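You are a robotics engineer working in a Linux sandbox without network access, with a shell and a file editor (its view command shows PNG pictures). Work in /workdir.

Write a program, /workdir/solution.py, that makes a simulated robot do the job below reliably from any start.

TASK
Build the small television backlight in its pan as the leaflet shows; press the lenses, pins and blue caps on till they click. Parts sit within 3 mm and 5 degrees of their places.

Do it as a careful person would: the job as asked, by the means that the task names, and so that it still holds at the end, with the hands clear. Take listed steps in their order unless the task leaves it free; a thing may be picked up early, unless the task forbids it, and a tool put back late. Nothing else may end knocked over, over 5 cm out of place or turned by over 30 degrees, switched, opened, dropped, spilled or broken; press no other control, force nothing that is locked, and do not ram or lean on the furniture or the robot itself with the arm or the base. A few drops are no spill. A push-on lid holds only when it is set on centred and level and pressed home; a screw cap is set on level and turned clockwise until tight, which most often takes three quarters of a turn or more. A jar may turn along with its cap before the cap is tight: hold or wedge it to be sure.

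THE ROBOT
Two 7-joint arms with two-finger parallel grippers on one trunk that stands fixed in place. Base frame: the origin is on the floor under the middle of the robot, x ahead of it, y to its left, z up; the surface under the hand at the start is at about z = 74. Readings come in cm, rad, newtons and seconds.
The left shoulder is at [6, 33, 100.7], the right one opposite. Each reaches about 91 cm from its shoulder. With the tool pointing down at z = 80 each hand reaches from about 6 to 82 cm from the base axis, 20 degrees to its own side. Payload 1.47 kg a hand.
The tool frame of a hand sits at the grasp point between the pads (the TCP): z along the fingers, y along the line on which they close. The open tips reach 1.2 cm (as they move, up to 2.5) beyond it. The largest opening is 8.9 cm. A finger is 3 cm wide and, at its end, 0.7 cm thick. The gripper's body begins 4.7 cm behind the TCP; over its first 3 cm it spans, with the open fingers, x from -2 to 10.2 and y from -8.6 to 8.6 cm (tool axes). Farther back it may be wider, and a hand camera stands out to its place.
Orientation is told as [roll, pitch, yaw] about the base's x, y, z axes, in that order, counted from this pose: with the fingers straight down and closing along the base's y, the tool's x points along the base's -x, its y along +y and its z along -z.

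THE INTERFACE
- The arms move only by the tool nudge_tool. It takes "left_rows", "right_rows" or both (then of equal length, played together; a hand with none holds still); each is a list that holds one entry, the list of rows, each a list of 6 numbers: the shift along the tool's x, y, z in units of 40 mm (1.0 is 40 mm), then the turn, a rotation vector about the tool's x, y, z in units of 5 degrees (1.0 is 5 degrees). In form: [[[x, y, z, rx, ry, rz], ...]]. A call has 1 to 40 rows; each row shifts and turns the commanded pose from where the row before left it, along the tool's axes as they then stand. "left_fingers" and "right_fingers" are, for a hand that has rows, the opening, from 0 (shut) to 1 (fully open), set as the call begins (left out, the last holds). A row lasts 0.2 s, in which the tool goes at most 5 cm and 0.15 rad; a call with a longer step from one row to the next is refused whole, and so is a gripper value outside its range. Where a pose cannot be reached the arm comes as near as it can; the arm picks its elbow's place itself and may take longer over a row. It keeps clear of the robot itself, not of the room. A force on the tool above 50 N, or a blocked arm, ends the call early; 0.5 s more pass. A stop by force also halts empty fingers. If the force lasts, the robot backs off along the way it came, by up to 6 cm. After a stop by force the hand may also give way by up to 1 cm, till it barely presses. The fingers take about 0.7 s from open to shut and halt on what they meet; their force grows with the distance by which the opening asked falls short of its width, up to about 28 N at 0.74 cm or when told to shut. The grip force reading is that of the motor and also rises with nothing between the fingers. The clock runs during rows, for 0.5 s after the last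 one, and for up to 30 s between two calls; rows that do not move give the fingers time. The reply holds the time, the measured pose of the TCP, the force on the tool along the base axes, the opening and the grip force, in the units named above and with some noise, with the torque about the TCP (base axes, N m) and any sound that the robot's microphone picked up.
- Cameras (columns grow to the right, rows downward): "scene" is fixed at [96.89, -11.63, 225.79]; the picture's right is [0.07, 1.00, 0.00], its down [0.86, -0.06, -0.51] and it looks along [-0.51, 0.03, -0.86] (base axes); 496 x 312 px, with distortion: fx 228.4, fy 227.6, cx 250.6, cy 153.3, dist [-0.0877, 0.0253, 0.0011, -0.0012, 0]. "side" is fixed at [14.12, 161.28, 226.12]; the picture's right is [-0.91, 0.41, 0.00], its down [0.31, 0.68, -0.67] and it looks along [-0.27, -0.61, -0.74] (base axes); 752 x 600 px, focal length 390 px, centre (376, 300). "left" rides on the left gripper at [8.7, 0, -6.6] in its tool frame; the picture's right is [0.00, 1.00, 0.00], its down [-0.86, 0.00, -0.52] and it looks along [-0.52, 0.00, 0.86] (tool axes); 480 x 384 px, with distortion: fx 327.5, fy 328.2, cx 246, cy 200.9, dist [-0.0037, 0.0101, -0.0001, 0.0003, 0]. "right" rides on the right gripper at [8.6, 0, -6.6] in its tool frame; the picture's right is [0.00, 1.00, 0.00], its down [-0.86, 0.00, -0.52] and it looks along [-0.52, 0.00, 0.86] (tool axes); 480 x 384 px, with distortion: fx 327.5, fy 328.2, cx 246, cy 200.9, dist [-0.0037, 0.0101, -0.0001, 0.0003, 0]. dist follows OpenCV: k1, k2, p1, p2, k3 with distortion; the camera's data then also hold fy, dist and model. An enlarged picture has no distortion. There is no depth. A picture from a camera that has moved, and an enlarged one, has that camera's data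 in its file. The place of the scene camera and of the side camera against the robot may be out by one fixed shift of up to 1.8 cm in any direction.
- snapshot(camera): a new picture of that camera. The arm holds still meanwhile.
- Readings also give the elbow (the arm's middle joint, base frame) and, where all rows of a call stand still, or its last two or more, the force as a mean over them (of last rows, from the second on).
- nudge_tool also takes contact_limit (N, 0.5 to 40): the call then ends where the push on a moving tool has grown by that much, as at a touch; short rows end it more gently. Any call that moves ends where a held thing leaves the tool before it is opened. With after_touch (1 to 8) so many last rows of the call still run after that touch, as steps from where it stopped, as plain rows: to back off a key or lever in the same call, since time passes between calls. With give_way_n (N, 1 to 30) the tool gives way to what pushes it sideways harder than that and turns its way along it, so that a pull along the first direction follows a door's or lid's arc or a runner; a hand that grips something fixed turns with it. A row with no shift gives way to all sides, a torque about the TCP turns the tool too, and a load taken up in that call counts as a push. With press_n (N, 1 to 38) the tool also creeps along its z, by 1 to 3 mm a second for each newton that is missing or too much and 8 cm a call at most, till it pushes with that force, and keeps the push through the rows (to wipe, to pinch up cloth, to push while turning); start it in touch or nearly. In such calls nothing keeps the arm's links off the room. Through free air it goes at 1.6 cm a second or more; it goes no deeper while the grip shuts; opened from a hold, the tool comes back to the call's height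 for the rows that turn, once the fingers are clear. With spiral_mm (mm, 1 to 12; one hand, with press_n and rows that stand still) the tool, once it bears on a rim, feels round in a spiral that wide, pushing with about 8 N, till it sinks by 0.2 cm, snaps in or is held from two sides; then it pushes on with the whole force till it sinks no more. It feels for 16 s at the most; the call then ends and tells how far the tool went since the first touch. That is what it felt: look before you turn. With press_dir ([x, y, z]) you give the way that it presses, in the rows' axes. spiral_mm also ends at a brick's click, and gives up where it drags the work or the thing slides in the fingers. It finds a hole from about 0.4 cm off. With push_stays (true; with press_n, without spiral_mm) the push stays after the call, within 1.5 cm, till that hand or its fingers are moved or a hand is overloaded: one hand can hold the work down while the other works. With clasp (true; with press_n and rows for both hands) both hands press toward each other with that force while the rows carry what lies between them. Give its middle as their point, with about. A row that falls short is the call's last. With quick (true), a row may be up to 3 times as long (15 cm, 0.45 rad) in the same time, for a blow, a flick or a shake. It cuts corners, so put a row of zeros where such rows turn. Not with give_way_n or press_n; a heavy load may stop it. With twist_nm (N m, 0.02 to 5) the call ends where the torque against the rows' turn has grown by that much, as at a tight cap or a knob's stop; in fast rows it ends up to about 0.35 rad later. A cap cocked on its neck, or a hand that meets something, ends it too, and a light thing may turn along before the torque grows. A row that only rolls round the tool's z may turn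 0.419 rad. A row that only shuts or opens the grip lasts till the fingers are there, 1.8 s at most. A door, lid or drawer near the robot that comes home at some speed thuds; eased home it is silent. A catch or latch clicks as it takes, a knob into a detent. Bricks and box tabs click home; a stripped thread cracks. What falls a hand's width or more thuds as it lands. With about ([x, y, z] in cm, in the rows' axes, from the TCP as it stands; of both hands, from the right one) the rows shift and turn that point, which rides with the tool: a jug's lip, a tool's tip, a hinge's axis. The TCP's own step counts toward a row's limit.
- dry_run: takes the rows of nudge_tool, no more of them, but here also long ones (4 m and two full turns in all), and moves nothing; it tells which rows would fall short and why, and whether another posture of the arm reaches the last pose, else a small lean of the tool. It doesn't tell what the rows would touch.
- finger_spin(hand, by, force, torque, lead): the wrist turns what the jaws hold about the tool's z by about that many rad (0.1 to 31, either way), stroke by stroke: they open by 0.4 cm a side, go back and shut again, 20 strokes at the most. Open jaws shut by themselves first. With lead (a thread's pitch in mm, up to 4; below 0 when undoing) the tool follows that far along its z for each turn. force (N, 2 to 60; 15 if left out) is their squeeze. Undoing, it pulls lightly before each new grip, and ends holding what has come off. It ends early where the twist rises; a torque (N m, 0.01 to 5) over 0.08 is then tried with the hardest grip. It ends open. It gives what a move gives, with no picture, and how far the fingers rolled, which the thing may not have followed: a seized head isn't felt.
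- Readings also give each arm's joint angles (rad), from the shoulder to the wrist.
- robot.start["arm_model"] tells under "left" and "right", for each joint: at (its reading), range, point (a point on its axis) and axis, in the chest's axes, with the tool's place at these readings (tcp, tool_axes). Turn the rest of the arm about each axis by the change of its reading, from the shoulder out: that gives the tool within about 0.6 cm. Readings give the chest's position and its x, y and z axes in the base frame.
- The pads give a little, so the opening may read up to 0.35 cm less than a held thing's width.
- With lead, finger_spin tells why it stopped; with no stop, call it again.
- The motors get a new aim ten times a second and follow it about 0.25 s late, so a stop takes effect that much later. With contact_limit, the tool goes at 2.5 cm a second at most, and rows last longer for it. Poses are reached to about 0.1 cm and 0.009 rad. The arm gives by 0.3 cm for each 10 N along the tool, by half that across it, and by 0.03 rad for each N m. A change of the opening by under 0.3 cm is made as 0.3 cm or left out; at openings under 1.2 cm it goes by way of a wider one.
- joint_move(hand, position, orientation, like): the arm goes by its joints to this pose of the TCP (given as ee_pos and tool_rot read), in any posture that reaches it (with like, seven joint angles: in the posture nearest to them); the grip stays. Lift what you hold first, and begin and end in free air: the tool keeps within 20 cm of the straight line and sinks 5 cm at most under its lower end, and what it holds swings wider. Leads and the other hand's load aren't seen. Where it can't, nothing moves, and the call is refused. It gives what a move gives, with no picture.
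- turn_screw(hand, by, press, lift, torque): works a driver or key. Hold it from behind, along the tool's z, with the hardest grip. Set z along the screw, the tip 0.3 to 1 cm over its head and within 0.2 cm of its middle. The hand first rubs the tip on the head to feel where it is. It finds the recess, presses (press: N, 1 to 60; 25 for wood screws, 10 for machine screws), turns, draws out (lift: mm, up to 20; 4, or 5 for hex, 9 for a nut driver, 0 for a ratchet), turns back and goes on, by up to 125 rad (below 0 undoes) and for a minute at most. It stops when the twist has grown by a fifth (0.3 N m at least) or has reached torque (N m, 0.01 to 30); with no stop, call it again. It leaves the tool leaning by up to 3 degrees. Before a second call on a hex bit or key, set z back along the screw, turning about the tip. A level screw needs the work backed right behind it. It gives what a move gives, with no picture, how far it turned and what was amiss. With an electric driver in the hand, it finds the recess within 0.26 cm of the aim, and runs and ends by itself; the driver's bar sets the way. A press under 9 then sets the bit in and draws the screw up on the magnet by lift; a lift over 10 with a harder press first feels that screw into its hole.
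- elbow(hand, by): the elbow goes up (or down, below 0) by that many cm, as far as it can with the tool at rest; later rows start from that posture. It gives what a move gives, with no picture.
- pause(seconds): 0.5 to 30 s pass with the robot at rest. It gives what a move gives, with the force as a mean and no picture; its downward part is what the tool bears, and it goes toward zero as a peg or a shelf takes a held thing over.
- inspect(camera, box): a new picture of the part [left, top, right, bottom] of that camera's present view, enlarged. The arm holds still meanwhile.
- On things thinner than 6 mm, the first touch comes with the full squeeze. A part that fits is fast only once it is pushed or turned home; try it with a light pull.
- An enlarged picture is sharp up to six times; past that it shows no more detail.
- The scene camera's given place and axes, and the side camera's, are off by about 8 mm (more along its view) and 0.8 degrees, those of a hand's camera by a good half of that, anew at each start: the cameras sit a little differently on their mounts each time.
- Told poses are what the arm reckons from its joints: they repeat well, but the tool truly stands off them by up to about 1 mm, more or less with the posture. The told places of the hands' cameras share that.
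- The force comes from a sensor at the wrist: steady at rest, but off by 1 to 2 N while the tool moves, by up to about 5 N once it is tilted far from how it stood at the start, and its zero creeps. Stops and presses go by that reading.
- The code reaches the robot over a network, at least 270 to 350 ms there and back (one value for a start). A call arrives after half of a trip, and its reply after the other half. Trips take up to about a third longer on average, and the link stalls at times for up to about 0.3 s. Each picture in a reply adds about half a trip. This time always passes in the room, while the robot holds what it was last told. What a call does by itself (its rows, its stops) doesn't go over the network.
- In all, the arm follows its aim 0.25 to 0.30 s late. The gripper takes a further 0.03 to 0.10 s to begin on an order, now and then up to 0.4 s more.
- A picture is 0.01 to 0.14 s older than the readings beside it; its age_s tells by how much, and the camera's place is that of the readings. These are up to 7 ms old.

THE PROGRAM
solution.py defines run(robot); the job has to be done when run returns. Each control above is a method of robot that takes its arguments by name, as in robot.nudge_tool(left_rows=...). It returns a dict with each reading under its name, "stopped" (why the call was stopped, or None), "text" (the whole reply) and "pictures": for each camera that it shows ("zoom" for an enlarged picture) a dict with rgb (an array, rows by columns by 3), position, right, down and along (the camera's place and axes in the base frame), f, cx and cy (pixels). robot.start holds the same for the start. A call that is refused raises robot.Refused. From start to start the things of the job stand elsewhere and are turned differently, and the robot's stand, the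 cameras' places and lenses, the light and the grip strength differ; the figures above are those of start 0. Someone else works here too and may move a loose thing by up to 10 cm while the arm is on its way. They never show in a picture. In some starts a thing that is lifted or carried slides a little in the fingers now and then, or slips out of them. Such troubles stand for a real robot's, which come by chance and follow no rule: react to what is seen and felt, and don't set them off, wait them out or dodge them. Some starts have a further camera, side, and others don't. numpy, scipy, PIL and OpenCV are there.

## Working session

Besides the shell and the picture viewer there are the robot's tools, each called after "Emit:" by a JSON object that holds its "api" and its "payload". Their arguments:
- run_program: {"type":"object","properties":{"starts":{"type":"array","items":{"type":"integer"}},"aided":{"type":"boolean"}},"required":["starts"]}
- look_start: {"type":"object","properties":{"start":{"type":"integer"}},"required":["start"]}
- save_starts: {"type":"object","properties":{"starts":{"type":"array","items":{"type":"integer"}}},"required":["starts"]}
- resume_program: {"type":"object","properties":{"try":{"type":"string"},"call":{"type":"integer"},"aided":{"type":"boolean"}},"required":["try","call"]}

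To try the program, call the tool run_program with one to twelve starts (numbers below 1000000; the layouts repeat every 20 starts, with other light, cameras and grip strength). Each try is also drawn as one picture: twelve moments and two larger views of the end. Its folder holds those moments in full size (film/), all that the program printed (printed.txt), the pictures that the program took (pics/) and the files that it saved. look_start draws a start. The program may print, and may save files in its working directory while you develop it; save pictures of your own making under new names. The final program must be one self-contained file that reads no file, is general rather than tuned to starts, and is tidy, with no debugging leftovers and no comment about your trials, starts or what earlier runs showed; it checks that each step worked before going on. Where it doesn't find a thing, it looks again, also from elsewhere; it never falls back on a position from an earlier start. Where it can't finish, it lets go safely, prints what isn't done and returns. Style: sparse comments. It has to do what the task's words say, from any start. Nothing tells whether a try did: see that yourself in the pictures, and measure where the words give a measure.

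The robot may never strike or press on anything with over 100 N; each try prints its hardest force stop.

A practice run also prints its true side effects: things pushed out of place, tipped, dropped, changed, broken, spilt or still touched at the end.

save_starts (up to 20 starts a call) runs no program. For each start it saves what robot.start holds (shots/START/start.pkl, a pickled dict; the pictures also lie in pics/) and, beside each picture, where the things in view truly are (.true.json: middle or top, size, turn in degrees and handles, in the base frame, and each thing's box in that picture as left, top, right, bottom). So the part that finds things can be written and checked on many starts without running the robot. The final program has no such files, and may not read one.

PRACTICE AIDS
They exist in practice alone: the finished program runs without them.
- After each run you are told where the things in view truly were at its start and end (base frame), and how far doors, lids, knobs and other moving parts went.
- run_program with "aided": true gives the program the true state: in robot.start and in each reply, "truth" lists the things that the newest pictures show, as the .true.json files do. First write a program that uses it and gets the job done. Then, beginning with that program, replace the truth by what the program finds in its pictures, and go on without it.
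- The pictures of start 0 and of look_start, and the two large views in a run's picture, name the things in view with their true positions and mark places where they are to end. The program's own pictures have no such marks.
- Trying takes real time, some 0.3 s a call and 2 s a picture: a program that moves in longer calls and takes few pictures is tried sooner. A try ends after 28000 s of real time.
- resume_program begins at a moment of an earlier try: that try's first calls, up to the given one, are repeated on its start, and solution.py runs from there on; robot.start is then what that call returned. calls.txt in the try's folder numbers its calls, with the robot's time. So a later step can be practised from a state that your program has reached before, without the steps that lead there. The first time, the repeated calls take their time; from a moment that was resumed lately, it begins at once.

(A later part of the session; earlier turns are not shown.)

```bash
cd /workdir && cat src/44_job.py
```

```text
HOVER = 3.5
STEPS = (STRIP, LENS, REFLECTOR, PIN, DIFFUSER, FRAME, CAP)
TIME_LIMIT = 3000.0


class Job(Crew):
    def free_seats(self, kind):
        taken = [t.seat.p for t in self.bench.all(kind) if t.seat is not None]
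        return [seat for seat in SEATS[kind][0] if all(norm(flat(seat.p - p)) > 1 for p in taken)]

    def plan(self, thing, seats, present=None, heights=None):
        return plan_pick(self.arms, heights or self.bench.heights(thing), thing, self.bench.pan.pose, seats, present)

    def precedence(self, thing):
        """Lowest for what lies in the pan, is surely there, lies on top or has given the least trouble."""
        away = distance(thing.pose, self.bench.pan.pose.p)
        merit = 0.5 * thing.pose.p[2] + 2.5 * (away < 9.5) if thing.kind is STRIP else 0.9 * thing.sure
        return thing.tries - merit + 0.002 * away

    def install(self, kind):
        """Fits all the parts of a kind; returns whether they are in."""
        bench = self.bench
        for _ in range(8 + 5 * COUNTS[kind]):
            if not self.free_seats(kind) or max(arm.reply["time"] for arm in self.arms) > TIME_LIMIT:
                break
            if not bench.loose(kind) and not self.search(kind):
                break
            thing = min(bench.loose(kind), key=self.precedence)
            if thing.cramped:
                self.attempt(self.make_room, thing)
            self.attempt(self.fit_part, thing)
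            self.checkpoint()  # DEV
        return not self.free_seats(kind)

    def attempt(self, step, thing):
        """Does a step with the thing; after a setback the hands are emptied and a lost part is looked for."""
        try:
            if thing in self.bench.things:
                step(thing)
        except self.troubles as setback:
            print(f"{thing.kind.name}: {setback}")
            isinstance(setback, Setback) or print(traceback.format_exc())  # DEV
            thing.tries += 1
            thing.cramped = isinstance(setback, Cramped)
            if isinstance(setback, Lost):
                self.bench.forget(setback.thing)
                if setback.thing.sure:
                    self.search(setback.thing.kind)
            elif self.busy and self.busy.load:
                self.attempt(self.put_back, self.busy.load)
            elif not thing.measured and thing.tries >= 2 + 2 * thing.sure:
                self.bench.forget(thing)

    def fit_part(self, thing):
        """Takes the thing and fits it, or sets it down where it can be taken better."""
        kind, bench = thing.kind, self.bench
        arm = self.pick(thing, self.free_seats(kind))
        self.feel(arm)
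        for again in range(4 * (arm.grasp.use != "turn")):
            choice = plan_seat(arm, bench.heights(thing), bench.pan.pose, kind, arm.hold, arm.width, self.free_seats(kind))
            if not choice:
                break
            target = self.sight(arm, *choice[1:])
            if self.push_home(arm, target):
                return self.leave(arm, choice[1] @ lying(0, 0, 0, choice[2]))
            if again and kind in (LENS, CAP) and arm.at(arm.hold.p)[2] < target.p[2] + 0.45:
                return self.tamp(arm, target, choice[1])
            arm.rise(2.0, 0.5)
            self.feel(arm)
            if kind is FRAME:
                self.find_pan(arm)
        self.set_down(arm)

    def move_aside(self, thing, spared=()):
        arm = self.pick(thing, [])
        self.feel(arm)
        self.set_down(arm, spared)

    def make_room(self, thing):
        """Drags the thing out of its corner, or else moves away a loose part that is in the way."""
        bench, seats = self.bench, self.free_seats(thing.kind)
        thing.cramped = False
        if bench.pinning(thing) and thing.tries < 5:
            return self.move_aside(bench.pinning(thing), [thing])
        if self.plan(thing, seats):
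            return
        pry = plan_pry(self.arms, bench.heights(thing), thing, bench.pan.pose)
        if pry:
            return self.pry(thing, *pry)
        drag = plan_drag(self.arms, bench.heights(thing), thing, bench, seats)
        frees = lambda drag: drag and drag[0] < 40
        others = [] if frees(drag) else [t for t in self.neighbours(thing) if self.plan(t, [])]
        for helps in (lambda heights: self.plan(thing, seats, heights=heights),
                      lambda heights: frees(plan_drag(self.arms, heights, thing, bench, seats))):
            for other in others[:3]:
                if helps(bench.heights(thing, other)):
                    return self.move_aside(other, [thing])
        if drag:
            self.drag(thing, *drag[1:])

    def neighbours(self, thing):
        """The loose parts near the thing on which it doesn't rest, the nearest first."""
        bench, under = self.bench, thing.pose(thing.kind.underside)
        apart = lambda other: np.linalg.norm(other.pose(other.kind.underside) - thing.middle, axis=1).min()
        near = [t for kind in (STRIP, LENS, PIN, CAP, FRAME, REFLECTOR) for t in bench.loose(kind) if t is not thing and apart(t) < 8]
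        rises = {t: Heights(bench.level, [t]).at(under) for t in near}
        bears = lambda t: np.mean((rises[t] > bench.table) & (np.abs(rises[t] - under[:, 2]) < 0.3)) > 0.02
        return sorted([t for t in near if not bears(t)], key=apart)

    def drag(self, thing, steps, arm, tool, width):
        print("   drag", thing.kind.name, arm.side, tool.p, attitude(tool.R), steps[-1](thing.middle), round(steps[-1].yaw))  # DEV
        self.travel(arm, tool.shifted(HOVER * UP), width)
        if not arm.lower(HOVER - 0.8, 0.5, 4.0):
            arm.settle(tool.shifted(0.8 * UP), vec(0, 0, 2.5)[None], 0.08)
            arm.lower(*((1.05, 0.06, 1.5) if thing.kind.round else (1.4, 0.09, 2.0)))
        print("      on it", arm.at.p - tool.p, arm.force)  # DEV
        if thing.kind.round:
            arm.play([arm.goal.shifted(0.08 * arm.down)])
            arm.move(steps[-1] @ arm.goal, step=0.15, contact_limit=12.0)
        else:
            arm.press(4.0, 4)
            arm.press(4.0, 1, [step @ arm.goal for step in steps])
        arm.rise(HOVER, 0.7)
        thing.stops.append(thing.middle)
        thing.pose = steps[int(0.93 * len(steps))] @ thing.pose

    def pry(self, thing, arm, tool, width, way, steps):
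        """Slides the strip up to the pan's wall, lifts its other end with one pad and lays that end across the bed."""
        print("   pry", arm.side, tool.p, attitude(tool.R), way, round(steps[-1].yaw))  # DEV
        ahead, above = unit(way), tool.shifted(0.8 * UP)
        self.travel(arm, tool.shifted(HOVER * UP), width)
        arm.lower(HOVER - 0.8, 0.5, 4.0)
        for slide in (True, False)[norm(way) < 0.15:]:
            arm.settle(above, vec(0, 0, 2.3)[None], 0.07)
            arm.lower(1.0, 0.07, 2.0)
            print("      on it", arm.at.p - tool.p, arm.force)  # DEV
            if slide:
                arm.press(4.0, 4)
                arm.press(4.0, 1, arm.path(arm.goal, arm.goal.shifted(way + 0.15 * ahead), 0.15))
                arm.move(arm.goal.shifted(0.6 * UP), above, step=0.4)
        jammed = arm.goal.shifted(0.1 * arm.down + 0.55 * ahead)
        lifted = jammed.shifted(1.5 * UP + 0.3 * ahead)
        arm.move(jammed, lifted, step=0.15)
        self.true_strip()  # DEV
        arm.play([step @ lifted for step in steps])
        self.true_strip()  # DEV
        arm.move(arm.goal.shifted(-0.4 * UP - 0.9 * steps[-1].R @ ahead), step=0.2)
        arm.rise(HOVER)
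        self.true_strip()  # DEV
        self.find_pan(arm)
        thing.pose = steps[-1] @ thing.pose.shifted(way)
        raise Lost(thing, "it has been prised up")

    def clear_rim(self):
        """Moves the caps that the diffuser and the frame would put out of reach."""
        bench = self.bench
        for _ in range(3):
            while bench.missing(CAP) > 0 and self.search(CAP):
                pass
            for cap in bench.loose(CAP):
                later = Heights(bench.ground, [t for t in bench.things if t is not cap and t.kind not in (DIFFUSER, FRAME)] + self.covers())
                beyond = np.abs(bench.pan.pose.inv()(cap.middle)[:2]) - (11.3, 7.3)
                if beyond.max() < 2.5 or not self.plan(cap, [], heights=later):
                    self.attempt(self.move_aside, cap)

    def covers(self):
        return [Thing(kind, self.bench.pan.pose @ SEATS[kind][0][0]) for kind in (DIFFUSER, FRAME)]

    def examine(self, arm, thing, hover, width):
        """Looks at the thing on the way to the hover pose and from it, or from where nothing hides it."""
        kind, poses, heights = thing.kind, [hover], self.bench.heights()
        if not thing.views and (kind.round or kind is STRIP):
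            aside = unit(flat(hover.R[:, 1])) * np.sign(hover.R[:, 1] @ (arm.shoulder - hover.p))
            back = 0.12 * max(attitude(hover.R)[1] - 20, 0) * unit(flat(hover.R[:, 0]))
            poses.insert(0, hover.shifted(5.5 * aside + 2 * UP - back))
        others = self.bench.heights(thing)
        for pose in open_views(arm, others, thing, poses) if kind.round else poses:
            self.travel(arm, pose.shifted(max(0.0, 0.8 - arm.clearance(heights, pose, width, width)) * UP), width)
            margin = 1.3 if thing.measured or thing.lost_at is None else 2.0
            thing.views = thing.views[-2:] + [arm.picture(thing.pose(kind.hull), margin)]
        found = remeasure(thing, others, 0.1 * (self.bench.failures(kind, thing.middle) == 1))
        if found is None:
            raise Lost(thing, "it isn't where it was seen")
        thing.pose, thing.measured = found, True

    def approach(self, thing, seats):
        """Looks closely at the thing till it is clear how to take it; returns the arm and the grasp."""
        plan, thing.views = self.plan(thing, seats), []
        for _ in range(4):
            if plan:
                arm, tool, width = plan[1], thing.pose @ plan[2].pose, plan[2].wide
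            else:
                arm, width = self.nearest(thing.middle), 4.0
                tool = by_corner(thing.middle + 2 * UP, aim(arm.bearing(thing.middle), 42), 42, width)
            self.examine(arm, thing, tool.shifted(HOVER * UP), width)
            plan = self.plan(thing, seats, (arm, tool))
            if not plan or self.bench.pinning(thing) and thing.tries < 4:
                raise Cramped("there is no room for the fingers")
            step = tool.inv() @ thing.pose @ plan[2].pose
            if plan[1] is arm and norm(step.p) < 3.2 and norm(rotvec_of(step.R)) < 0.45:
                break
        print("   pick", thing.kind.name, plan[1].side, plan[2].use, round(plan[0], 1), (thing.pose @ plan[2].pose).p.round(1), attitude((thing.pose @ plan[2].pose).R).round())  # DEV
        return plan[1:]

    def pick(self, thing, seats):
        """Takes the thing; returns the arm that has it."""
        arm, grasp = self.approach(thing, seats)
        tool, tips = thing.pose @ grasp.pose, vec(0, 0, 2.5)
        thing.missed.append(tool)
        self.travel(arm, tool.shifted(HOVER * UP), grasp.wide)
        short = lambda: arm.at(tips)[2] - tool(tips)[2]
        touched = arm.lower(HOVER - 0.7, 0.5, 4.0)
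        if not touched:
            arm.settle(tool.shifted(0.7 * UP), tips[None], 0.12)
            touched = arm.lower(short() + 0.15 * grasp.thin, 0.09, 2.0)
            if not touched and short() > 0.06:
                touched = arm.lower(short(), 0.06, 2.0)
            if grasp.thin and touched:
                arm.play([arm.goal.shifted(0.25 * arm.down)])
        if short() < grasp.give + 0.25:
            if touched:
                arm.grip(grasp.width - 0.1)
            arm.grip(0)
        print("      short %.2f %s width %.2f" % (short(), touched, arm.width), arm.force)  # DEV
        if thing.kind is STRIP and not arm.asked and 0.08 < arm.width < 0.5:
            thing.pose, grasp.width, grasp.use = stood_up(thing.pose, arm.at), arm.width, "shift"
        if abs(arm.width - grasp.width) > 0.45 + 0.5 * (grasp.use == "shift") * (arm.width > grasp.width) or arm.asked:
            arm.grip(max(grasp.wide, arm.width + 0.4))
            arm.rise(HOVER)
            if thing.pose.score < 0.62 and thing.kind.round and len(thing.missed) > 1:
                thing.measured = False
                raise Lost(thing, "the fingers don't find it")
            raise Setback("the fingers didn't close on it")
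        arm.take(thing, grasp)
        if thing.kind is STRIP:
            self.draw_out(arm)
        arm.rise(2.0, 0.5)
        return arm

    def draw_out(self, arm):
        """Draws the gripped strip out from under whatever lies on it."""
        heights = self.bench.heights(arm.load)
        gap = lambda shift: arm.clearance(heights, arm.at.shifted(shift), arm.width, arm.width)
        for way in ways_out(heights, arm.load)[1]:
            if min(gap(way / 2), gap(way)) > min(gap(0), 0) - 0.1:
                print("      draw out", way)  # DEV
                return arm.move(arm.goal.shifted(0.3 * UP), arm.goal.shifted(way + 0.3 * UP), step=0.4, contact_limit=10.0)

    def feel(self, arm, points=()):
        """Looks at how the load sits in the fingers; returns the view, which also shows the points."""
        arm.check_load()
        kind = arm.load.kind
        view = arm.picture(np.vstack([(arm.at @ arm.hold)(kind.hull), *points]), 0.9)
        arm.hold = measure_hold(view, kind, arm.hold)
        return view

    def sight(self, arm, seat, yaw):
        """Looks at the held part beside its seat; returns the pose in which it is to end."""
        kind, bench = arm.load.kind, self.bench
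        for second in (False, True):
            target = bench.pan.pose @ seat @ lying(0, 0, 0, yaw)
            self.travel(arm, lookout(arm, bench.heights(arm.load), target))
            close = self.feel(arm, [target(kind.hull)])
            view = arm.picture() if kind.round or kind is STRIP else close
            for v in (view, close):
                shroud(v, kind, arm.at @ arm.hold)
            pan = measure_pan([view], bench, 0.0 if kind is FRAME else 1.0)
            print("      pan %.2f" % pan.score, pan.p - bench.pan.pose.p, round(pan.yaw - bench.pan.pose.yaw, 2), round(angle(pan.axis, UP), 2))  # DEV
            near = norm(pan.p - bench.pan.pose.p) < 0.4
            if pan.score > (0.4 if second else 0.6 if near else 0.7):
                bench.move_pan(pan)
                break
            if not second:
                self.find_pan(arm)
        target = measure_seat(close, bench, kind, bench.pan.pose @ seat) @ lying(0, 0, 0, yaw)
        bench.move_pan(lying(*bench.pan.pose.p[:2], bench.table, bench.pan.pose.yaw))
        now = arm.goal.R @ arm.hold.R
        return Pose(target.p, upright(now[:, 2]).T @ now if kind.round else rot_z(target.yaw))

    def find_pan(self, arm):
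        bench = self.bench
        built = Kind(PAN.name, landmarks(bench), [PAN.hull], RIM)
        views = []
        for distance, aside in ((28, 0), (34, 7)):
            self.cross(arm, arm.facing(bench.pan.pose.p + aside * EY, 0, 28, distance, -8))
            views.append(arm.picture())
            if arm.load:
                shroud(views[-1], arm.load.kind, arm.at @ arm.hold)
        others = [t.pose.p for t in bench.things if t.kind in (BOARD, REST, BLOCK)]
        for pose in find_large(views, built, bench.table, others):
            print("      pan found %.2f" % pose.score, pose.p - bench.pan.pose.p, pose.yaw)  # DEV
            if pose.score > 0.62 and norm(pose.p - bench.pan.pose.p) < 12:
                bench.move_pan(lying(*pose.p[:2], bench.table, bench.pan.pose.yaw + wrap(pose.yaw - bench.pan.pose.yaw, 180)))

    def push_home(self, arm, target):
        """Lowers the held part onto its seat; returns whether it got there."""
        kind = arm.load.kind
        entry, drop = SEATS[kind][1:3]
        above = target.shifted((entry + 0.3) * UP) @ arm.hold.inv()
        arm.move(above.shifted((1.9 if kind is STRIP else 1.0) * UP), above, step=1.0)
        arm.settle(above, arm.hold(kind.hull), 0.06 if kind.round else 0.09)
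        arm.check_load()
        print("      aim", attitude(above.R).round(), arm.at(arm.hold.p) - above(arm.hold.p), np.degrees(rotvec_of(arm.at.R @ above.R.T)))  # DEV
        height = lambda: arm.at(arm.hold.p)[2] - target.p[2]
        arm.clicked = False
        if kind.round:
            arm.lower(height() + 0.2, 0.1, 3.0)
            print("      down", round(height(), 2))  # DEV
            for astray in (height() > {LENS: 0.45, PIN: 0.38, CAP: 0.75}[kind], True):
                if not arm.clicked:
                    if astray:
                        arm.circle(0.22)
                        print("      circled", round(height(), 2))  # DEV
                    arm.click()
                    print("      press", arm.clicked, arm.at(arm.hold.p) - target.p)  # DEV
            return arm.clicked
        if kind is not REFLECTOR:
            arm.lower(0.85, 0.04, 5.0, 0.1)
            print("      sway", round(height(), 2), arm.force)  # DEV
        arm.lower(height() + 0.2, 0.12, 4.0)
        print("      down", round(height(), 2), arm.force)  # DEV
        if kind is STRIP and height() > drop + 0.2:
            arm.circle(0.22)
            arm.lower(height() + 0.2, 0.12, 4.0)
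            print("      circled", round(height(), 2), arm.force)  # DEV
        return height() < max(drop + 0.2, entry / 2)

    def tamp(self, arm, target, seat):
        """Lets go of a part that is on its seat, and presses it home from above with the shut fingertips."""
        thing = arm.load
        arm.release(SEATS[thing.kind][3])
        arm.rise(HOVER, 0.7)
        thing.pose = target
        az, tilt, _ = attitude(arm.goal.R)
        tool = by_corner(target.p + rot_z(az) @ vec(-0.15, 0, thing.kind.hull[:, 2].max()), aim(az, max(tilt, 8)), 8, 0.0)
        arm.move(tool.shifted(2.0 * UP), step=1.0, width=0)
        arm.move(tool.shifted(0.9 * UP), step=0.5)
        arm.settle(tool.shifted(0.9 * UP), vec(0, 0, 2.5)[None], 0.1)
        arm.lower(1.2, 0.1, 3.0)
        arm.click()
        print("      tamp", arm.clicked, arm.at.p - tool.p)  # DEV
        arm.rise(HOVER, 0.7)
        if not arm.clicked:
            raise Setback("it doesn't click")
        thing.seat = seat

    def leave(self, arm, seat):
        """Lets the part go and checks that it sits in its seat."""
        thing, kind, bench = arm.load, arm.load.kind, self.bench
        arm.release(SEATS[kind][3])
        arm.rise(HOVER)
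        thing.pose = bench.pan.pose @ seat
        if not kind.round:
            if kind is not STRIP:
                self.cross(arm, arm.facing(thing.pose.p, 0, 28, 26, -3))
            view = arm.picture(thing.pose(kind.hull), 3.5)
            found = fit([view], kind.shape, thing.pose, (0.3, 0.3, 0.1, 1, 1, 1.5), (0.8, 0.4, 0.2, 0.1))
            shroud(view, kind, found)
            pan = measure_pan([view], bench)
            pan = pan if pan.score > 0.6 and kind in (STRIP, REFLECTOR) else bench.pan.pose
            misses = (pan.inv() @ found)(kind.hull[::2]) - seat(kind.hull[::2])
            print("      seated %.2f pan %.2f" % (found.score, getattr(pan, "score", 0)), misses.round(2).tolist())  # DEV
            if found.score < 0.4:
                raise Lost(thing, "it isn't in its place")
            if np.abs(misses[:, :2]).max() > 0.45:
                thing.pose = found
                raise Setback("it doesn't sit right")
            if kind in (DIFFUSER, FRAME):
                bench.move_pan(lying(*found.p[:2], bench.table, found.yaw - seat.yaw))
        thing.seat = seat

    def set_down(self, arm, spared=()):
        bench = self.bench
        tool = plan_rest(self.arms, arm, bench, self.free_seats(arm.load.kind), [*spared, *self.covers()])
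        print("   set down", tool.p, attitude(tool.R), angle((tool @ arm.hold).axis, UP))  # DEV
        self.travel(arm, tool.shifted(2.0 * UP))
        arm.load.missed = []
        arm.load.stops.append((tool @ arm.hold).p)
        self.let_go(arm, 2.0)

    def put_back(self, thing):
        arm = self.busy
        back = self.cross(arm, arm.origin.shifted(2.0 * UP), margin=3.0)
        self.let_go(arm, 2.0 if back else arm.at.p[2] - self.bench.table)

    def let_go(self, arm, depth):
        """Lowers the load till it rests, and leaves it there."""
        arm.lower(depth - 0.5, 0.4, 4.0) or arm.lower(1.0, 0.06, 1.5)
        arm.load.pose = fallen(arm.load.kind, arm.at @ arm.hold)
        slant = abs(arm.at.R[2, 1])
        if slant > 0.35:
            arm.rise(0.7 * slant)
        arm.release(1.0 + 0.6 * (slant > 0.35))
        arm.rise(HOVER, 0.7)

    def build(self):
        """Does the steps in their order, as far as they work."""
        self.survey()
        for kind in STEPS if self.bench.all(PAN) else ():
            if kind is DIFFUSER:
                self.clear_rim()
            if not self.install(kind):
                break

    def finish(self):
        """Empties the hands and takes them clear of the work."""
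        if self.busy and self.busy.load:
            self.attempt(self.put_back, self.busy.load)
        self.park()


def run(robot):
    job = Job(robot)
    for stage in (job.build, job.finish):
        try:
            stage()
        except job.troubles as trouble:
            print(f"stopped: {trouble}")
    undone = [f"{len(job.free_seats(kind))} x {kind.name}" for kind in STEPS if job.free_seats(kind)]
    print("Not fitted: " + ", ".join(undone) if undone else "The backlight is built.")
```

```bash
cd /workdir && cat src/30_hand.py src/40_moves.py src/42_measure.py
```

```text
OPEN = 8.9


def tip_at(width):
    """How far the fingertips stand beyond the TCP at this opening."""
    return -2.85 + np.sqrt(5.4 ** 2 - (width / 2 - 0.95) ** 2)


def hand_boxes(width):
    """The hand as boxes (low corner, high corner) in tool axes, the two finger plates first."""
    h, tip = width / 2, tip_at(width)
    halves = [((-1.5, h, tip - 4.0), (1.5, h + 0.76, tip)),
              ((-1.0, h, tip - 4.5), (1.0, h + 1.3, tip - 1.1)),
              ((-1.6, h, tip - 5.5), (1.6, h + 2.4, tip - 3.2)),
              ((-1.8, h, -5.5), (1.8, 5.5 + 0.35 * width, tip - 5.2))]
    boxes = [box for a, b in halves for box in ((a, b), ((a[0], -b[1], a[2]), (b[0], -a[1], b[2])))]
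    boxes += [((-2.2, -6.0, -8.0), (2.2, 6.0, -4.7)), ((2.2, -4.6, -10.0), (10.4, 4.6, -4.7)),
              ((-4.0, -5.5, -24.0), (4.0, 5.5, -8.0))]
    return [(np.array(a, float), np.array(b, float)) for a, b in boxes]


@functools.lru_cache(None)
def hand_points(shut, wide):
    """Points on the hand while it closes from wide to shut: those near the fingertips, and the others."""
    boxes = hand_boxes(wide)
    tip = (tip_at(shut) + tip_at(wide)) / 2
    near = np.vstack([box_points(vec(-1.5, shut / 2 + 0.13, tip - 2.5), vec(1.5, wide / 2 + 0.76, tip), 0.22),
                      box_points(boxes[2][0] + (0, 0.76, 1.4), boxes[2][1], 0.3),
                      box_points(vec(-0.4, wide / 2 + 0.76, tip - 1.1), vec(0.4, wide / 2 + 1.2, tip - 0.75), 0.3)])
    return np.vstack([near, near * vec(1, -1, 1)]), np.vstack([box_points(a, b, 1.1) for a, b in boxes[4:]])


def open_fingers():
    h, tip = 4.44, 1.27
    one = np.vstack([line((1.5, h + 0.753, tip - 1.7), (1.5, h + 0.753, tip - 0.4), -1, step=0.16),
                     line((1.4, h + 0.62, tip - 0.12), (1.4, h + 0.28, tip - 0.12), -1, step=0.06),
                     line((0.9, h + 0.046, tip - 0.12), (-0.9, h + 0.046, tip - 0.12), -1, step=0.18),
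                     line((-1.45, h - 0.007, tip - 0.7), (-1.45, h - 0.007, tip - 2.8), -1, step=0.2)])
    return Shape(one, one * vec(1, -1, 1, 1, -1, 1, -1, 1, 1, 1))


def attitude(rot):
    """The (az, tilt, roll) that aim turns into these axes."""
    az, tilt, roll = Rotation.from_matrix(rot @ np.diag([1.0, -1.0, -1.0])).as_euler("ZYX", degrees=True)
    return vec(az, -tilt, roll)


class Setback(Exception):
    """A step didn't work; the part is taken up afresh."""


class Cramped(Setback):
    """The fingers can't get at the part as it lies."""


class Lost(Setback):
    """The part has to be looked for."""

    def __init__(self, thing, why):
        super().__init__(why)
        self.thing = thing


class Arm:
    def __init__(self, robot, side):
        self.robot, self.side = robot, side
        self.sign = 1 if side == "left" else -1
        self.shoulder = vec(*robot.start["chest position"]) + robot.start["arm_model"][side]["point"][0]
        self.clicked = self.dropped = False
        self.read(robot.start)
        self.goal = self.at
        self.asked = OPEN
        self.lens = View(robot.start["pictures"][side])
        self.mount = self.at.inv() @ self.lens.told
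        self.fix, self.calibrated = Pose(), False
        self.load = self.hold = self.grasp = self.origin = None
        self.unreached = []

    def read(self, reply):
        value = lambda name: np.array(reply[f"{self.side}_{name}"], float)
        rot = Rotation.from_euler("xyz", value("tool_rot")).as_matrix() @ np.diag([-1.0, 1.0, -1.0])
        self.at = Pose(value("ee_pos"), rot)
        self.width, self.force, self.joints = float(value("grip_width")), value("force"), value("joint angles")
        self.reply = reply
        self.dropped |= "left the tool" in (reply.get("stopped") or "")
        self.clicked |= any(row.startswith("heard") and ("snap" in row or "click" in row) for row in reply["text"].splitlines())

    @property
    def eye(self):
        return self.mount @ self.fix

    def bearing(self, p):
        return heading(p - self.shoulder)

    def posture(self, p, rot):
        """For many tool poses, with the elbow up: the reach to spare, the wrist's place, its bend and its twist."""
        z, dot = rot[:, :, 2], lambda a, b: np.sum(a * b, axis=1, keepdims=True)
        hub = p - 24.68 * z
        fore = unit(hub - self.shoulder)
        for k in range(3):
            ahead = unit(fore - dot(fore, z) * z)
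            d = hub - 7.6 * ahead - self.shoulder
            span = np.sqrt(dot(d, d))
            slack = 64.89 - span[:, 0] if k == 0 else slack
            along = np.clip((span ** 2 + 29.76 ** 2 - 35.12 ** 2) / (2 * span), -29.76, 29.76)
            fore = unit(d - along * d / span - np.sqrt(29.76 ** 2 - along ** 2) * unit(UP - d * d[:, 2:] / span ** 2))
        bend = np.degrees(np.arccos(np.clip(dot(fore, z)[:, 0], -1, 1)))
        twist = np.degrees(np.arctan2(dot(ahead, rot[:, :, 1]), dot(ahead, rot[:, :, 0]))[:, 0])
        return slack, self.shoulder + d, bend, twist

    def strain(self, p, rot):
        """How awkward each of these tool poses is; infinite where the arm can't take it."""
        slack, _, bend, twist = self.posture(p, rot)
        cost = (twist / 110) ** 4 + 0.4 * np.maximum(4 - slack, 0) + 0.08 * np.maximum(22 - bend, 0)
        for pose in self.unreached:
            cost += 8 * np.exp(-np.linalg.norm(p - pose.p, axis=1) / 25 - np.linalg.norm(rot - pose.R, axis=(1, 2)) ** 2)
        return np.where((slack > 0.8) & (np.abs(twist) < 145), cost, np.inf)

    def clearance(self, heights, tool, shut, wide):
        """By how much the hand stands clear above everything at this pose."""
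        near, far = hand_points(round(shut, 1), round(wide, 1))
        gap = heights.gap(tool(near))
        if gap < -2.5:
            return gap
        _, wrists, bend, _ = self.posture(tool.p[None], tool.R[None])
        if bend[0] < 35:
            wrists = np.vstack([wrists, tool((-7.6, 0, -24.68))])
        wrist = np.vstack(wrists[:, None] + disc(5.0, -5.5)[::151])
        return min(gap, heights.gap(tool(far), True) - 0.3, heights.gap(wrist, True) - 1.0)

    def play(self, poses, width=None, rest=0, **options):
        """Runs the tool through the poses, one a row; returns whether it got to the end."""
        if width is not None:
            self.asked = width
            options[f"{self.side}_fingers"] = float(np.clip(width / OPEN, 0, 1))
        poses = list(poses) + [poses[-1] if poses else self.goal] * rest
        for k in range(0, len(poses), 40):
            part = poses[k:k + 40]
            steps = [a.inv() @ b for a, b in zip([self.goal] + part, part)]
            rows = [np.r_[step.p / 4, np.degrees(rotvec_of(step.R)) / 5].tolist() for step in steps]
            self.read(self.robot.nudge_tool(**{f"{self.side}_rows": [rows]}, **options))
            self.goal = part[-1]
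            if self.reply["stopped"] or "press_n" in options or "out of reach" in self.reply["text"]:
                self.goal = self.at
                return False
        if norm(self.at.p - self.goal.p) > 0.3 and norm(self.force) < 3.5:
            self.goal = self.at
        return True

    def path(self, start, end, step=4.0, pivot=None):
        """Poses from start to end; the pivot (tool axes) goes straight and the wrist turns its safe way round."""
        pivot = vec(0, 0, 2.5) if pivot is None else pivot
        a, b = attitude(start.R), attitude(end.R)
        for angles, pose in ((a, start), (b, end)):
            bearing = self.bearing(pose.p)
            angles[0] = bearing + wrap(angles[0] - bearing)
        p, q = start(pivot), end(pivot)
        n = int(max(1, np.ceil(norm(q - p) / step), np.ceil(np.abs(b - a).sum() / 7.5)))
        rots = [(t, aim(*(a + t * (b - a)))) for t in np.arange(1, n + 1) / n]
        return [Pose(p + t * (q - p) - rot @ pivot, rot) for t, rot in rots]

    def move(self, *poses, step=4.0, pivot=None, **options):
        ends = (self.goal,) + poses
        return self.play([p for a, b in zip(ends, poses) for p in self.path(a, b, step, pivot)], **options)

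    def settle(self, pose, points, tolerance):
        """Takes out what the arm falls short of the pose by, as felt at these points of the tool."""
        point = points.mean(0)
        for gain in (0.9, 0.7, 0.5, 0.5):
            miss, twist = pose(point) - self.at(point), rotvec_of(pose.R @ self.at.R.T)
            misses = np.abs(pose(points) - self.at(points)).max(0)
            if norm(miss) > 1.0 or norm(misses[:2]) < tolerance and misses[2] < 0.15:
                break
            rot = turn(gain * twist) @ self.goal.R
            self.play([Pose(self.goal(point) + gain * miss - rot @ point, rot)])

    def lower(self, depth, step, limit, sway=0.0):
        """Goes down, circling by the sway, till the depth or a touch; returns whether it touched."""
        n = max(1, int(np.ceil(depth / step)))
        start = self.goal
        rows = [start.shifted(rot_z(50 * k) @ EX * sway * min(1, k / 3, (n - k) / 3) - depth * k / n * UP) for k in range(1, n + 1)]
        return not self.play(rows, contact_limit=limit)

    @property
    def down(self):
        """The way to push for an upright force; its slant makes up for the one at which the arm gives."""
        return unit(-UP - 0.36 * unit(flat(self.at.p - self.shoulder)))

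    def press(self, force, rows, poses=(), **options):
        self.play(poses, rest=rows, press_n=force, press_dir=(self.down @ self.goal.R).tolist(), **options)

    def circle(self, radius):
        """Circles ever wider under a light push, so that a peg and its hole find each other."""
        start = self.goal
        self.press(2.5, 2, [start.shifted(rot_z(60 * k) @ EX * radius * min(1, k / 14, (24 - k) / 3)) for k in range(1, 25)])

    def click(self):
        self.press(30, 5)
        print("      pressed", self.force, self.at.p)  # DEV
        self.press(1.5, 4)

    def rise(self, height, step=1.0):
        self.move(self.goal.shifted(height * UP), step=step)

    def grip(self, width):
        self.play([], width=width, rest=3 + int(abs(width - self.width) / 2.5))

    def take(self, thing, grasp):
        self.load, self.hold, self.grasp = thing, self.at.inv() @ thing.pose, grasp
        self.origin, self.held_width, self.dropped = self.at, self.width, False

    def release(self, spare):
        self.load = None
        self.grip(self.width + spare)

    def check_load(self):
        if self.load and (self.dropped or self.width < min(self.held_width, self.grasp.width) - 0.45):
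            thing, self.load = self.load, None
            thing.pose = self.at @ self.hold
            raise Lost(thing, "it slipped out of the fingers")

    def is_at(self, pose):
        return norm(self.at.p - pose.p) < 0.7 and norm(rotvec_of(self.at.R @ pose.R.T)) < 0.05

    def unwind(self, pose):
        """Goes to the pose by the joints, with the elbow up and the wrist untwisted."""
        bearing = self.bearing(pose.p)
        twist = wrap(attitude(pose.R)[0] - bearing)
        like = [-self.sign * np.radians(bearing), 0.2, 0.0, 2.0, 0.0, 0.8, self.sign * np.radians(twist)]
        rpy = Rotation.from_matrix(pose.R @ np.diag([-1.0, 1.0, -1.0])).as_euler("xyz")
        self.read(self.robot.joint_move(hand=self.side, position=pose.p.tolist(), orientation=rpy.tolist(),
                                        like=[float(v) for v in like]))
        self.goal = self.at

    def picture(self, points=None, margin=0.0):
        """A new view, enlarged about the points if there are any."""
        if points is None:
            pic = self.robot.snapshot(camera=self.side)["pictures"][self.side]
        else:
            lens = self.lens
            q = (self.at @ self.eye).inv()(np.reshape(points, (-1, 3)))
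            uv, pad = lens.pixels(q), margin * lens.f[0] / max(q[:, 2].min(), 5)
            size = lens.size * np.clip(np.max((np.ptp(uv, axis=0) + 2 * pad) / lens.size), 1 / 6, 1)
            low = np.clip((uv.min(0) + uv.max(0) - size) / 2, 0, lens.size - size)
            box = [int(round(v)) for v in (*low, *(low + size))]
            pic = self.robot.inspect(camera=self.side, box=box)["pictures"]["zoom"]
        view = View(pic, self.fix)
        view.tool = view.told @ self.mount.inv()
        self.mask(view)
        return view

    def mask(self, view):
        view.hidden[:] = 0
        for low, high in hand_boxes(self.width)[:8]:
            view.cover((view.pose @ self.eye.inv())(box_points(low - 0.02, high + 0.02, 9.0)))

    def calibrate(self, views):
        """Finds how the camera truly sits from the outline of the open fingers in these views."""
        fingers = open_fingers()
        for view in views:
            view.hidden[:] = 0
        scene = lambda x: [(v, (self.mount @ Pose().stepped(x)).inv(), fingers) for v in views[:4]]
        x, traces = align(scene, [0.35, 0.35, 0.7, 0.008, 0.008, 0.008], (1.8, 0.4, 0.15, 0.1), 3000)
        score = support(traces)[0]
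        if score > 0.55:
            self.fix, self.calibrated = Pose().stepped(x), True
        for view in views:
            view.pose = view.told @ self.fix
            self.mask(view)

    def facing(self, point, az, tilt, distance, low=0.0):
        """The tool pose from which the camera sees the point at this distance, low degrees under its middle."""
        rot = aim(az, tilt)
        ray = self.eye.R @ vec(0, np.sin(np.radians(low)), np.cos(np.radians(low)))
        return Pose(point - rot @ (self.eye.p + distance * ray), rot)
SWEEPS = [[(76, 30), (50, 30), (50, 6), (76, 6), (76, -12), (50, -12), (50, -34), (76, -34), (76, -56), (50, -56)],
          [(82, 42), (62, 42), (44, 42), (44, 18), (63, 18), (84, 18), (83, -3), (63, -3), (44, -3), (44, -24),
           (63, -24), (84, -24), (84, -45), (63, -45), (44, -45), (55, -66), (76, -66)]]


class Crew:
    """The two arms over the bench: getting about and looking."""

    def __init__(self, robot):
        self.robot = robot
        self.arms = [Arm(robot, "left"), Arm(robot, "right")]
        self.bench = Bench(74.0)
        self.busy = None
        self.troubles = (Setback, robot.Refused, ValueError, IndexError, cv2.error)

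    def nearest(self, point):
        return min(self.arms, key=lambda arm: norm(flat(point - arm.shoulder)))

    def rest_pose(self, arm):
        return Pose((55, 58 * arm.sign, self.bench.table + 21), aim(20 * arm.sign, 15))

    def park(self):
        arm, self.busy = self.busy, None
        if arm and not self.cross(arm, self.rest_pose(arm)):
            self.untangle(arm)

    def untangle(self, arm):
        """Brings the joints back to the middle of their range, by way of a pose with the upper arm upright."""
        rest = self.rest_pose(arm)
        self.cross(arm, rest.shifted(vec(-6, -3 * arm.sign, 1)), margin=4.0)
        arm.rise(max(0.0, self.bench.table + 18 - arm.goal.p[2]), 2.0)
        try:
            arm.unwind(rest)
        except self.robot.Refused:
            print(f"the {arm.side} arm keeps its posture")

    def cross(self, arm, goal, width=None, margin=1.6):
        """Takes the hand and its load up, across and down, clear of everything; returns whether it got there."""
        heights = self.bench.heights(arm.load)
        wide = max(arm.width, width or 0)
        near, far = hand_points(round(wide, 1), round(wide, 1))
        gaps = []
        for pose in [arm.goal] + arm.path(arm.goal, goal, 2.0):
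            gaps += [heights.gap(pose(near[::3]), True), heights.gap(pose(far), True)]
            if arm.load:
                gaps.append(heights.gap((pose @ arm.hold)(arm.load.kind.underside), True))
        lift = max(0.0, margin - min(gaps)) * UP
        start = arm.goal.shifted(lift)
        if wide > arm.width + 3 and gaps[0] < 4:
            arm.move(start.shifted(2 * UP), step=2.0)
        rise = arm.path(arm.goal, start, 1.5) + [start] if start.p[2] > arm.goal.p[2] + 0.2 else []
        arm.play(rise + arm.path(start, goal.shifted(lift), 3.0 if arm.load else 4.5), width=width)
        arm.check_load()
        if norm(flat(arm.at.p - goal.p)) > 1.5 or norm(rotvec_of(arm.at.R @ goal.R.T)) > 0.15:
            return False
        if norm(arm.goal.p - goal.p) > 0.01:
            arm.move(goal, step=1.5)
            arm.check_load()
        return arm.is_at(goal)

    def travel(self, arm, goal, width=None):
        if self.busy is not arm:
            self.park()
        self.busy = arm
        if goal.p[2] < self.bench.table + 15 and (abs(arm.joints[2]) > 1.9 or abs(arm.joints[4]) > 2.4) and not arm.load:
            print("      untangle", arm.joints)  # DEV
            self.untangle(arm)
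        if not self.cross(arm, goal, width):
            print("      fell short", arm.at.p - goal.p, arm.joints)  # DEV
            self.untangle(arm)
            if not self.cross(arm, goal, width, 2.5):
                arm.unreached.append(goal)
                raise Setback("the arm can't get there")

    def overview(self, places, distance=32):
        """A view from above of each place."""
        views = {arm: [] for arm in self.arms}
        for x, y in places:
            point = vec(x, y, self.bench.table)
            arm = self.nearest(point)
            tries = [arm.facing(point, az, tilt, distance) for az, tilt in ((0, 31), (arm.bearing(point), 38), (arm.bearing(point), 50))]
            pose = next((p for p, cost in zip(tries, arm.strain(*stack(tries))) if cost < 1.5), tries[-1])
            if self.busy is not arm:
                self.park()
            self.busy = arm
            if not self.cross(arm, pose, OPEN) and norm(arm.at.p - pose.p) > 5:
                self.untangle(arm)
                self.cross(arm, pose, OPEN)
            views[arm].append(arm.picture())
        for arm, own in views.items():
            if own and not arm.calibrated:
                arm.calibrate(own)
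        return [view for own in views.values() for view in own]

    def survey(self):
        for arm in self.arms:
            arm.unwind(Pose((44, 47 * arm.sign, self.bench.table + 24), aim(0, 25)))
        bench, views = self.bench, []
        for sweep in SWEEPS:
            views += self.overview(sweep)
            for kind in COUNTS:
                if kind is LENS:
                    bench.chart(views)
                bench.find(views, kind)
            if not any(bench.missing(kind) for kind in (PAN, STRIP, REFLECTOR, DIFFUSER, FRAME)):
                break
        bench.chart(views)

    def search(self, kind):
        """Looks for parts of this kind, first where one got lost and then all over the bench; returns whether any turned up."""
        bench, views, known = self.bench, [], len(self.bench.all(kind))
        nearby, misled, about = [], 0, bench.last_seen.get(kind)
        if about is not None:
            misled = bench.failures(kind, about, 16.0)
            middle = vec(np.clip(about[0], 48, 80), about[1], 0)
            nearby = [[(middle + rot_z(az + 50 * misled) @ (5.5 * EX))[:2] for az in (120, 0, -120)]]
        for sweep in nearby + SWEEPS:
            close = len(sweep) == 3 and kind.round
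            fresh = self.overview(sweep, 25 if close else 32)
            views += fresh
            bench.find(views, kind, True, about, 0.46 if sweep is SWEEPS[-1] else 0.5 + 0.035 * misled * close)
            print("   search", kind.name, [(t.pose.p.round(1), round(t.pose.score, 2)) for t in bench.all(kind)[known:]])  # DEV
            for thing in bench.all(kind)[known:]:
                thing.lost_at = about
            if len(bench.all(kind)) > known:
                bench.chart(fresh)
                return True
        return False
def has_hole(views, pose):
    """Whether the end of a cap that shows best is its open one, and which end that is (0 or 1)."""
    ends = [(view, end) for view in views for end in (0, 1)]
    view, end = max(ends, key=lambda e: (2 * e[1] - 1) * pose.axis @ unit(e[0].pose.p - pose.p))
    inner, outer = [tint([view], pose(ring(0, 0, 1.19 * end, r)[:, :3]), vec(0.2, 0.4, 0.4)) for r in (0.17, 0.48)]
    return np.isfinite(inner + outer).any() and np.nanmedian(outer) - np.nanmean(inner) > 0.15, end


def remeasure(thing, heights, doubt=0.0):
    """The thing's pose in its close views, or None if it isn't where it was; doubt lets a poorer match pass."""
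    kind, views, pose = thing.kind, thing.views, thing.pose
    if kind.round:
        return remeasure_round(views, kind, pose, heights, doubt)
    if kind is STRIP:
        return remeasure_strip(views, pose, heights)
    found = fit(views, kind.shape, pose, (0.5, 0.5, 0.1, 0.5, 0.5, 2), (1.0, 0.4, 0.15, 0.1))
    print("      large", round(found.score, 2), found.p, angle(found.axis, UP))  # DEV
    found = levelled(views, kind, kind.shape, found, heights)
    return found if found.score > 0.45 else None


def bearing_height(heights, kind, pose):
    """The height of what a round part rests on."""
    points = pose(exposed(kind, pose.R).solid[::9])
    levels = np.percentile(heights.at(points), (25, 50, 75), method="nearest")
    return float(min(levels, key=lambda z: abs(z - points[:, 2].min())))


def remeasure_round(views, kind, pose, heights, doubt):
    middle = pose(exposed(kind, pose.R).middle)
    for view in views:
        view.hidden |= heights.shade(view, middle[2] + 0.45)
    shown = lambda view: np.mean(view.holds(view.project(pose(kind.solid[::9]))))
    views = [view for view in sorted(views[::-1], key=lambda v: -round(shown(v), 1)) if shown(view) > 0.4] or views
    views = [heights.without_edges(view) if kind is LENS else view for view in views]
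    found = None
    for shift in np.vstack([np.zeros(3), ring(0, 0, 0, 0.7, n=6)[:, :3], ring(0, 0, 0, 1.5, n=8)[:, :3]]):
        if found is None or found.score < (0.62 if norm(shift) < 1 else 0.52):
            other = fit_round(views, kind, middle + shift, bearing_height(heights, kind, pose.shifted(shift)), pose)
            other.score -= unlikely(heights, other(kind.middle)) * (kind is LENS)
            found = other if found is None or other.score > found.score else found
    lean = min(RESTS[kind], key=lambda rest: abs(rest[0] - angle(found.axis, UP)))[0]
    rested = resting(kind, rot_z(heading(found.axis)) @ rot_y(lean), found(kind.middle), bearing_height(heights, kind, found))
    rested = fit(views, exposed(kind, rested.R).shape, rested, (0.1, 0.1, 0.03, 0, 0, 5), (0.2, 0.1), 120)
    rested.score = likeness(views, kind, rested) - unlikely(heights, rested(kind.middle)) * (kind is LENS)
    print("      round", round(found.score, 2), round(angle(found.axis, UP)), round(rested.score, 2), found(kind.middle), rested(kind.middle))  # DEV
    found = rested if rested.score > found.score - 0.04 else found
    if found.score < (0.5 - 0.4 * doubt if kind is LENS else 0.48 - doubt):
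        return None
    if kind is CAP:
        hole, end = has_hole(views, found)
        if hole == bool(end):
            return overturned(found, Pose(1.19 * UP, rot_x(180)))
    return found


def remeasure_strip(views, pose, heights):
    for view in views:
        view.hidden |= heights.shade(view, pose(STRIP.hull)[:, 2].max() + 0.2)
    pose = pose if pose.axis[2] > 0 else overturned(pose)
    starts = [pose] + [Pose(pose.p + dz * UP, aim_strip(pose) @ rot_x(roll)) for dz in (-0.6, 0, 0.6) for roll in (-25, 0, 25)]
    starts += [pose @ Pose(u * EX) for u in (-1.2, 1.2)]
    fits = [fit(views, STRIP_FRONT, start, (0.3, 0.3, 0.3, 7, 7, 2), (0.6, 0.3, 0.15, 0.08), 300) for start in starts]
    found = max(fits, key=lambda f: f.score + 0.1 * lit(views, f))
    print("      strip", round(found.score, 2), lit(views, found), found.p, angle(found.axis, UP))  # DEV
    if shows_back(views, found):
        found = fit(views, STRIP_BACK, found, (0.1, 0.1, 0.2, 5, 2, 1), (0.3, 0.15, 0.08), 300)
        print("      back", round(found.score, 2), found.p, angle(found.axis, UP))  # DEV
        return grounded(overturned(levelled(views, STRIP, STRIP_BACK, found, heights, 0.14)), heights) if found.score > 0.5 else None
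    found = levelled(views, STRIP, STRIP_FRONT, found, heights)
    return grounded(found, heights) if found.score > (0.72, 0.5, 0.35)[lit(views, found)] else None


def grounded(pose, heights):
    """A strip's pose, lowered a little so that it bears on what is under it."""
    points = pose(STRIP.outside)
    gaps = points[:, 2] - heights.at(points)
    gaps = np.sort(gaps[gaps > -0.35])
    if len(gaps) > 50 and gaps[4] < 0.45:
        print("      grounded", round(gaps[4], 2))  # DEV
        pose.p[2] -= max(gaps[4], min(0.0, points[:, 2].min() - heights.z.min()))
    return pose


def levelled(views, kind, shape, pose, heights, gap=0.0):
    """The pose lying level, this gap over what is under it, if that suits the views about as well."""
    bases = set(gap + np.percentile(heights.at(pose(kind.underside)), (20, 60, 94), method="nearest"))
    fits = [fit(views, shape, lying(*pose.p[:2], z, pose.yaw), (0.2, 0.2, 0, 0, 0, 1), (0.5, 0.2, 0.08), 300)
            for z in bases if abs(z - pose.p[2]) < 0.7]
    best = max(fits, key=lambda f: f.score, default=pose)
    print("      level", round(best.score, 2), best.p)  # DEV
    if best.score > pose.score - 0.08:
        return best
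    if angle(pose.axis, UP) < 4 and abs(best.p[2] - pose.p[2]) < 0.25:
        pose.p[2], pose.R = best.p[2], rot_z(pose.yaw)
    return pose


def aim_strip(pose):
    """The strip's axes without its roll about its length."""
    along = pose.R[:, 0]
    return rot_z(heading(along)) @ rot_y(angle(along, UP) - 90)


def landmarks(bench):
    """The edges by which the pan is placed, as far as it is built."""
    fitted = lambda kind: [t for t in bench.all(kind) if t.seat is not None]
    if fitted(FRAME):
        return Shape(moved(FRAME.shape.rows, fitted(FRAME)[0].seat))
    if fitted(DIFFUSER):
        return Shape(moved(DIFFUSER.shape.rows, fitted(DIFFUSER)[0].seat))
    if fitted(REFLECTOR):
        return Shape(loop(oblong(11.27, 7.27), RIM), *[ring(u, v, SOCKET, 0.21, -1, 16) for u, v in SOCKETS])
    covered = [t.seat.p[0] for t in fitted(STRIP)]
    return Shape(RIM_EDGES, BED_EDGES[[all(abs(u - c) > 1.2 for c in covered) for u in BED_EDGES[:, 0]]])


def shroud(view, kind, pose):
    """Leaves out of the view what the part hides."""
    bars = [((-11.4, v - 0.8), (11.4, v + 0.8)) for v in (-6.6, 6.6)] + [((u - 0.8, -7.4), (u + 0.8, 7.4)) for u in (-10.6, 10.6)]
    plates = [((-11.1, -7.1), (11.1, 7.1)), ((-13.3, -1.2), (13.3, 1.2))]
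    low, high = kind.hull.min(0), kind.hull.max(0)
    for a, b in {FRAME: bars, DIFFUSER: plates}.get(kind, [(low[:2], high[:2])]):
        points = pose(box_points(vec(*a, low[2]), vec(*b, high[2]), 1.0))
        ahead = points[(points - view.pose.p) @ view.pose.axis > 1.0]
        if len(ahead):
            view.cover(ahead)


def measure_hold(view, kind, hold):
    """How the part sits in the hand: as it was taken, unless another pose suits the view clearly better."""
    wide = {LENS: (0.3, 0.04, 0.05, 0, 0, 0), STRIP: (0.4, 0.15, 0.4, 4, 8, 3)}.get(kind, (0.3, 0.04, 0.3, 1, 10, 1) if kind.round else (0.4, 0.3, 0.3, 3, 3, 2))
    held = kind.shape
    if kind is STRIP:
        held = STRIP_FRONT if (view.tool @ hold).axis[2] > 0 else Shape(moved(STRIP_BACK.rows, OVERTURN))
    elif kind in (LENS, CAP):
        held = Shape(held.edges((view.tool @ hold).inv()(view.pose.p)))
    loose = fit([view], held, hold, wide, (0.7, 0.35, 0.15, 0.07), axes=view.tool)
    level = Pose(view.tool.p)
    start = level.inv() @ view.tool @ hold
    firm = fit([view], held, start, (0.1, 0.1, 0, 0, 0, 0 if kind.round else 1), (0.3, 0.15, 0.07), axes=level)
    print("      hold firm %.2f" % firm.score, firm.p - start.p, round(wrap(firm.yaw - start.yaw), 2), "loose %.2f" % loose.score, view.tool.R @ (loose.p - hold.p), np.degrees(rotvec_of(loose.R @ hold.R.T)))  # DEV
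    return loose if loose.score > firm.score + 0.09 else view.tool.inv() @ level @ firm


def measure_pan(views, bench, turning=1.0):
    leeway = (0.3, 0.3, 0.05, 0.1 * turning, 0.1 * turning, turning)
    return fit(views, landmarks(bench), bench.pan.pose, leeway, (0.9, 0.4, 0.2, 0.1))


def measure_seat(view, bench, kind, seat):
    """The seat as placed by what lies right at it."""
    if kind is LENS:
        strip = min((t.seat for t in bench.all(STRIP)), key=lambda s: norm(s.p - (bench.pan.pose.inv() @ seat).p))
        marks = moved(STRIP.shape.rows, seat.inv() @ bench.pan.pose @ strip)
        marks = np.vstack([marks[np.abs(marks[:, 1]) < 3], ring(0, 0, 0.1, 0.245, 0, 30)])
    elif kind is PIN:
        marks = ring(0, 0, 0, 0.21, -1, 24)
    else:
        return seat
    found = fit([view], Shape(marks), seat, (0.08, 0.08, 0, 0, 0, 0), (0.25, 0.1))
    print("      seat %.2f" % found.score, found.p - seat.p)  # DEV
    return found if found.score > 0.4 else seat
```

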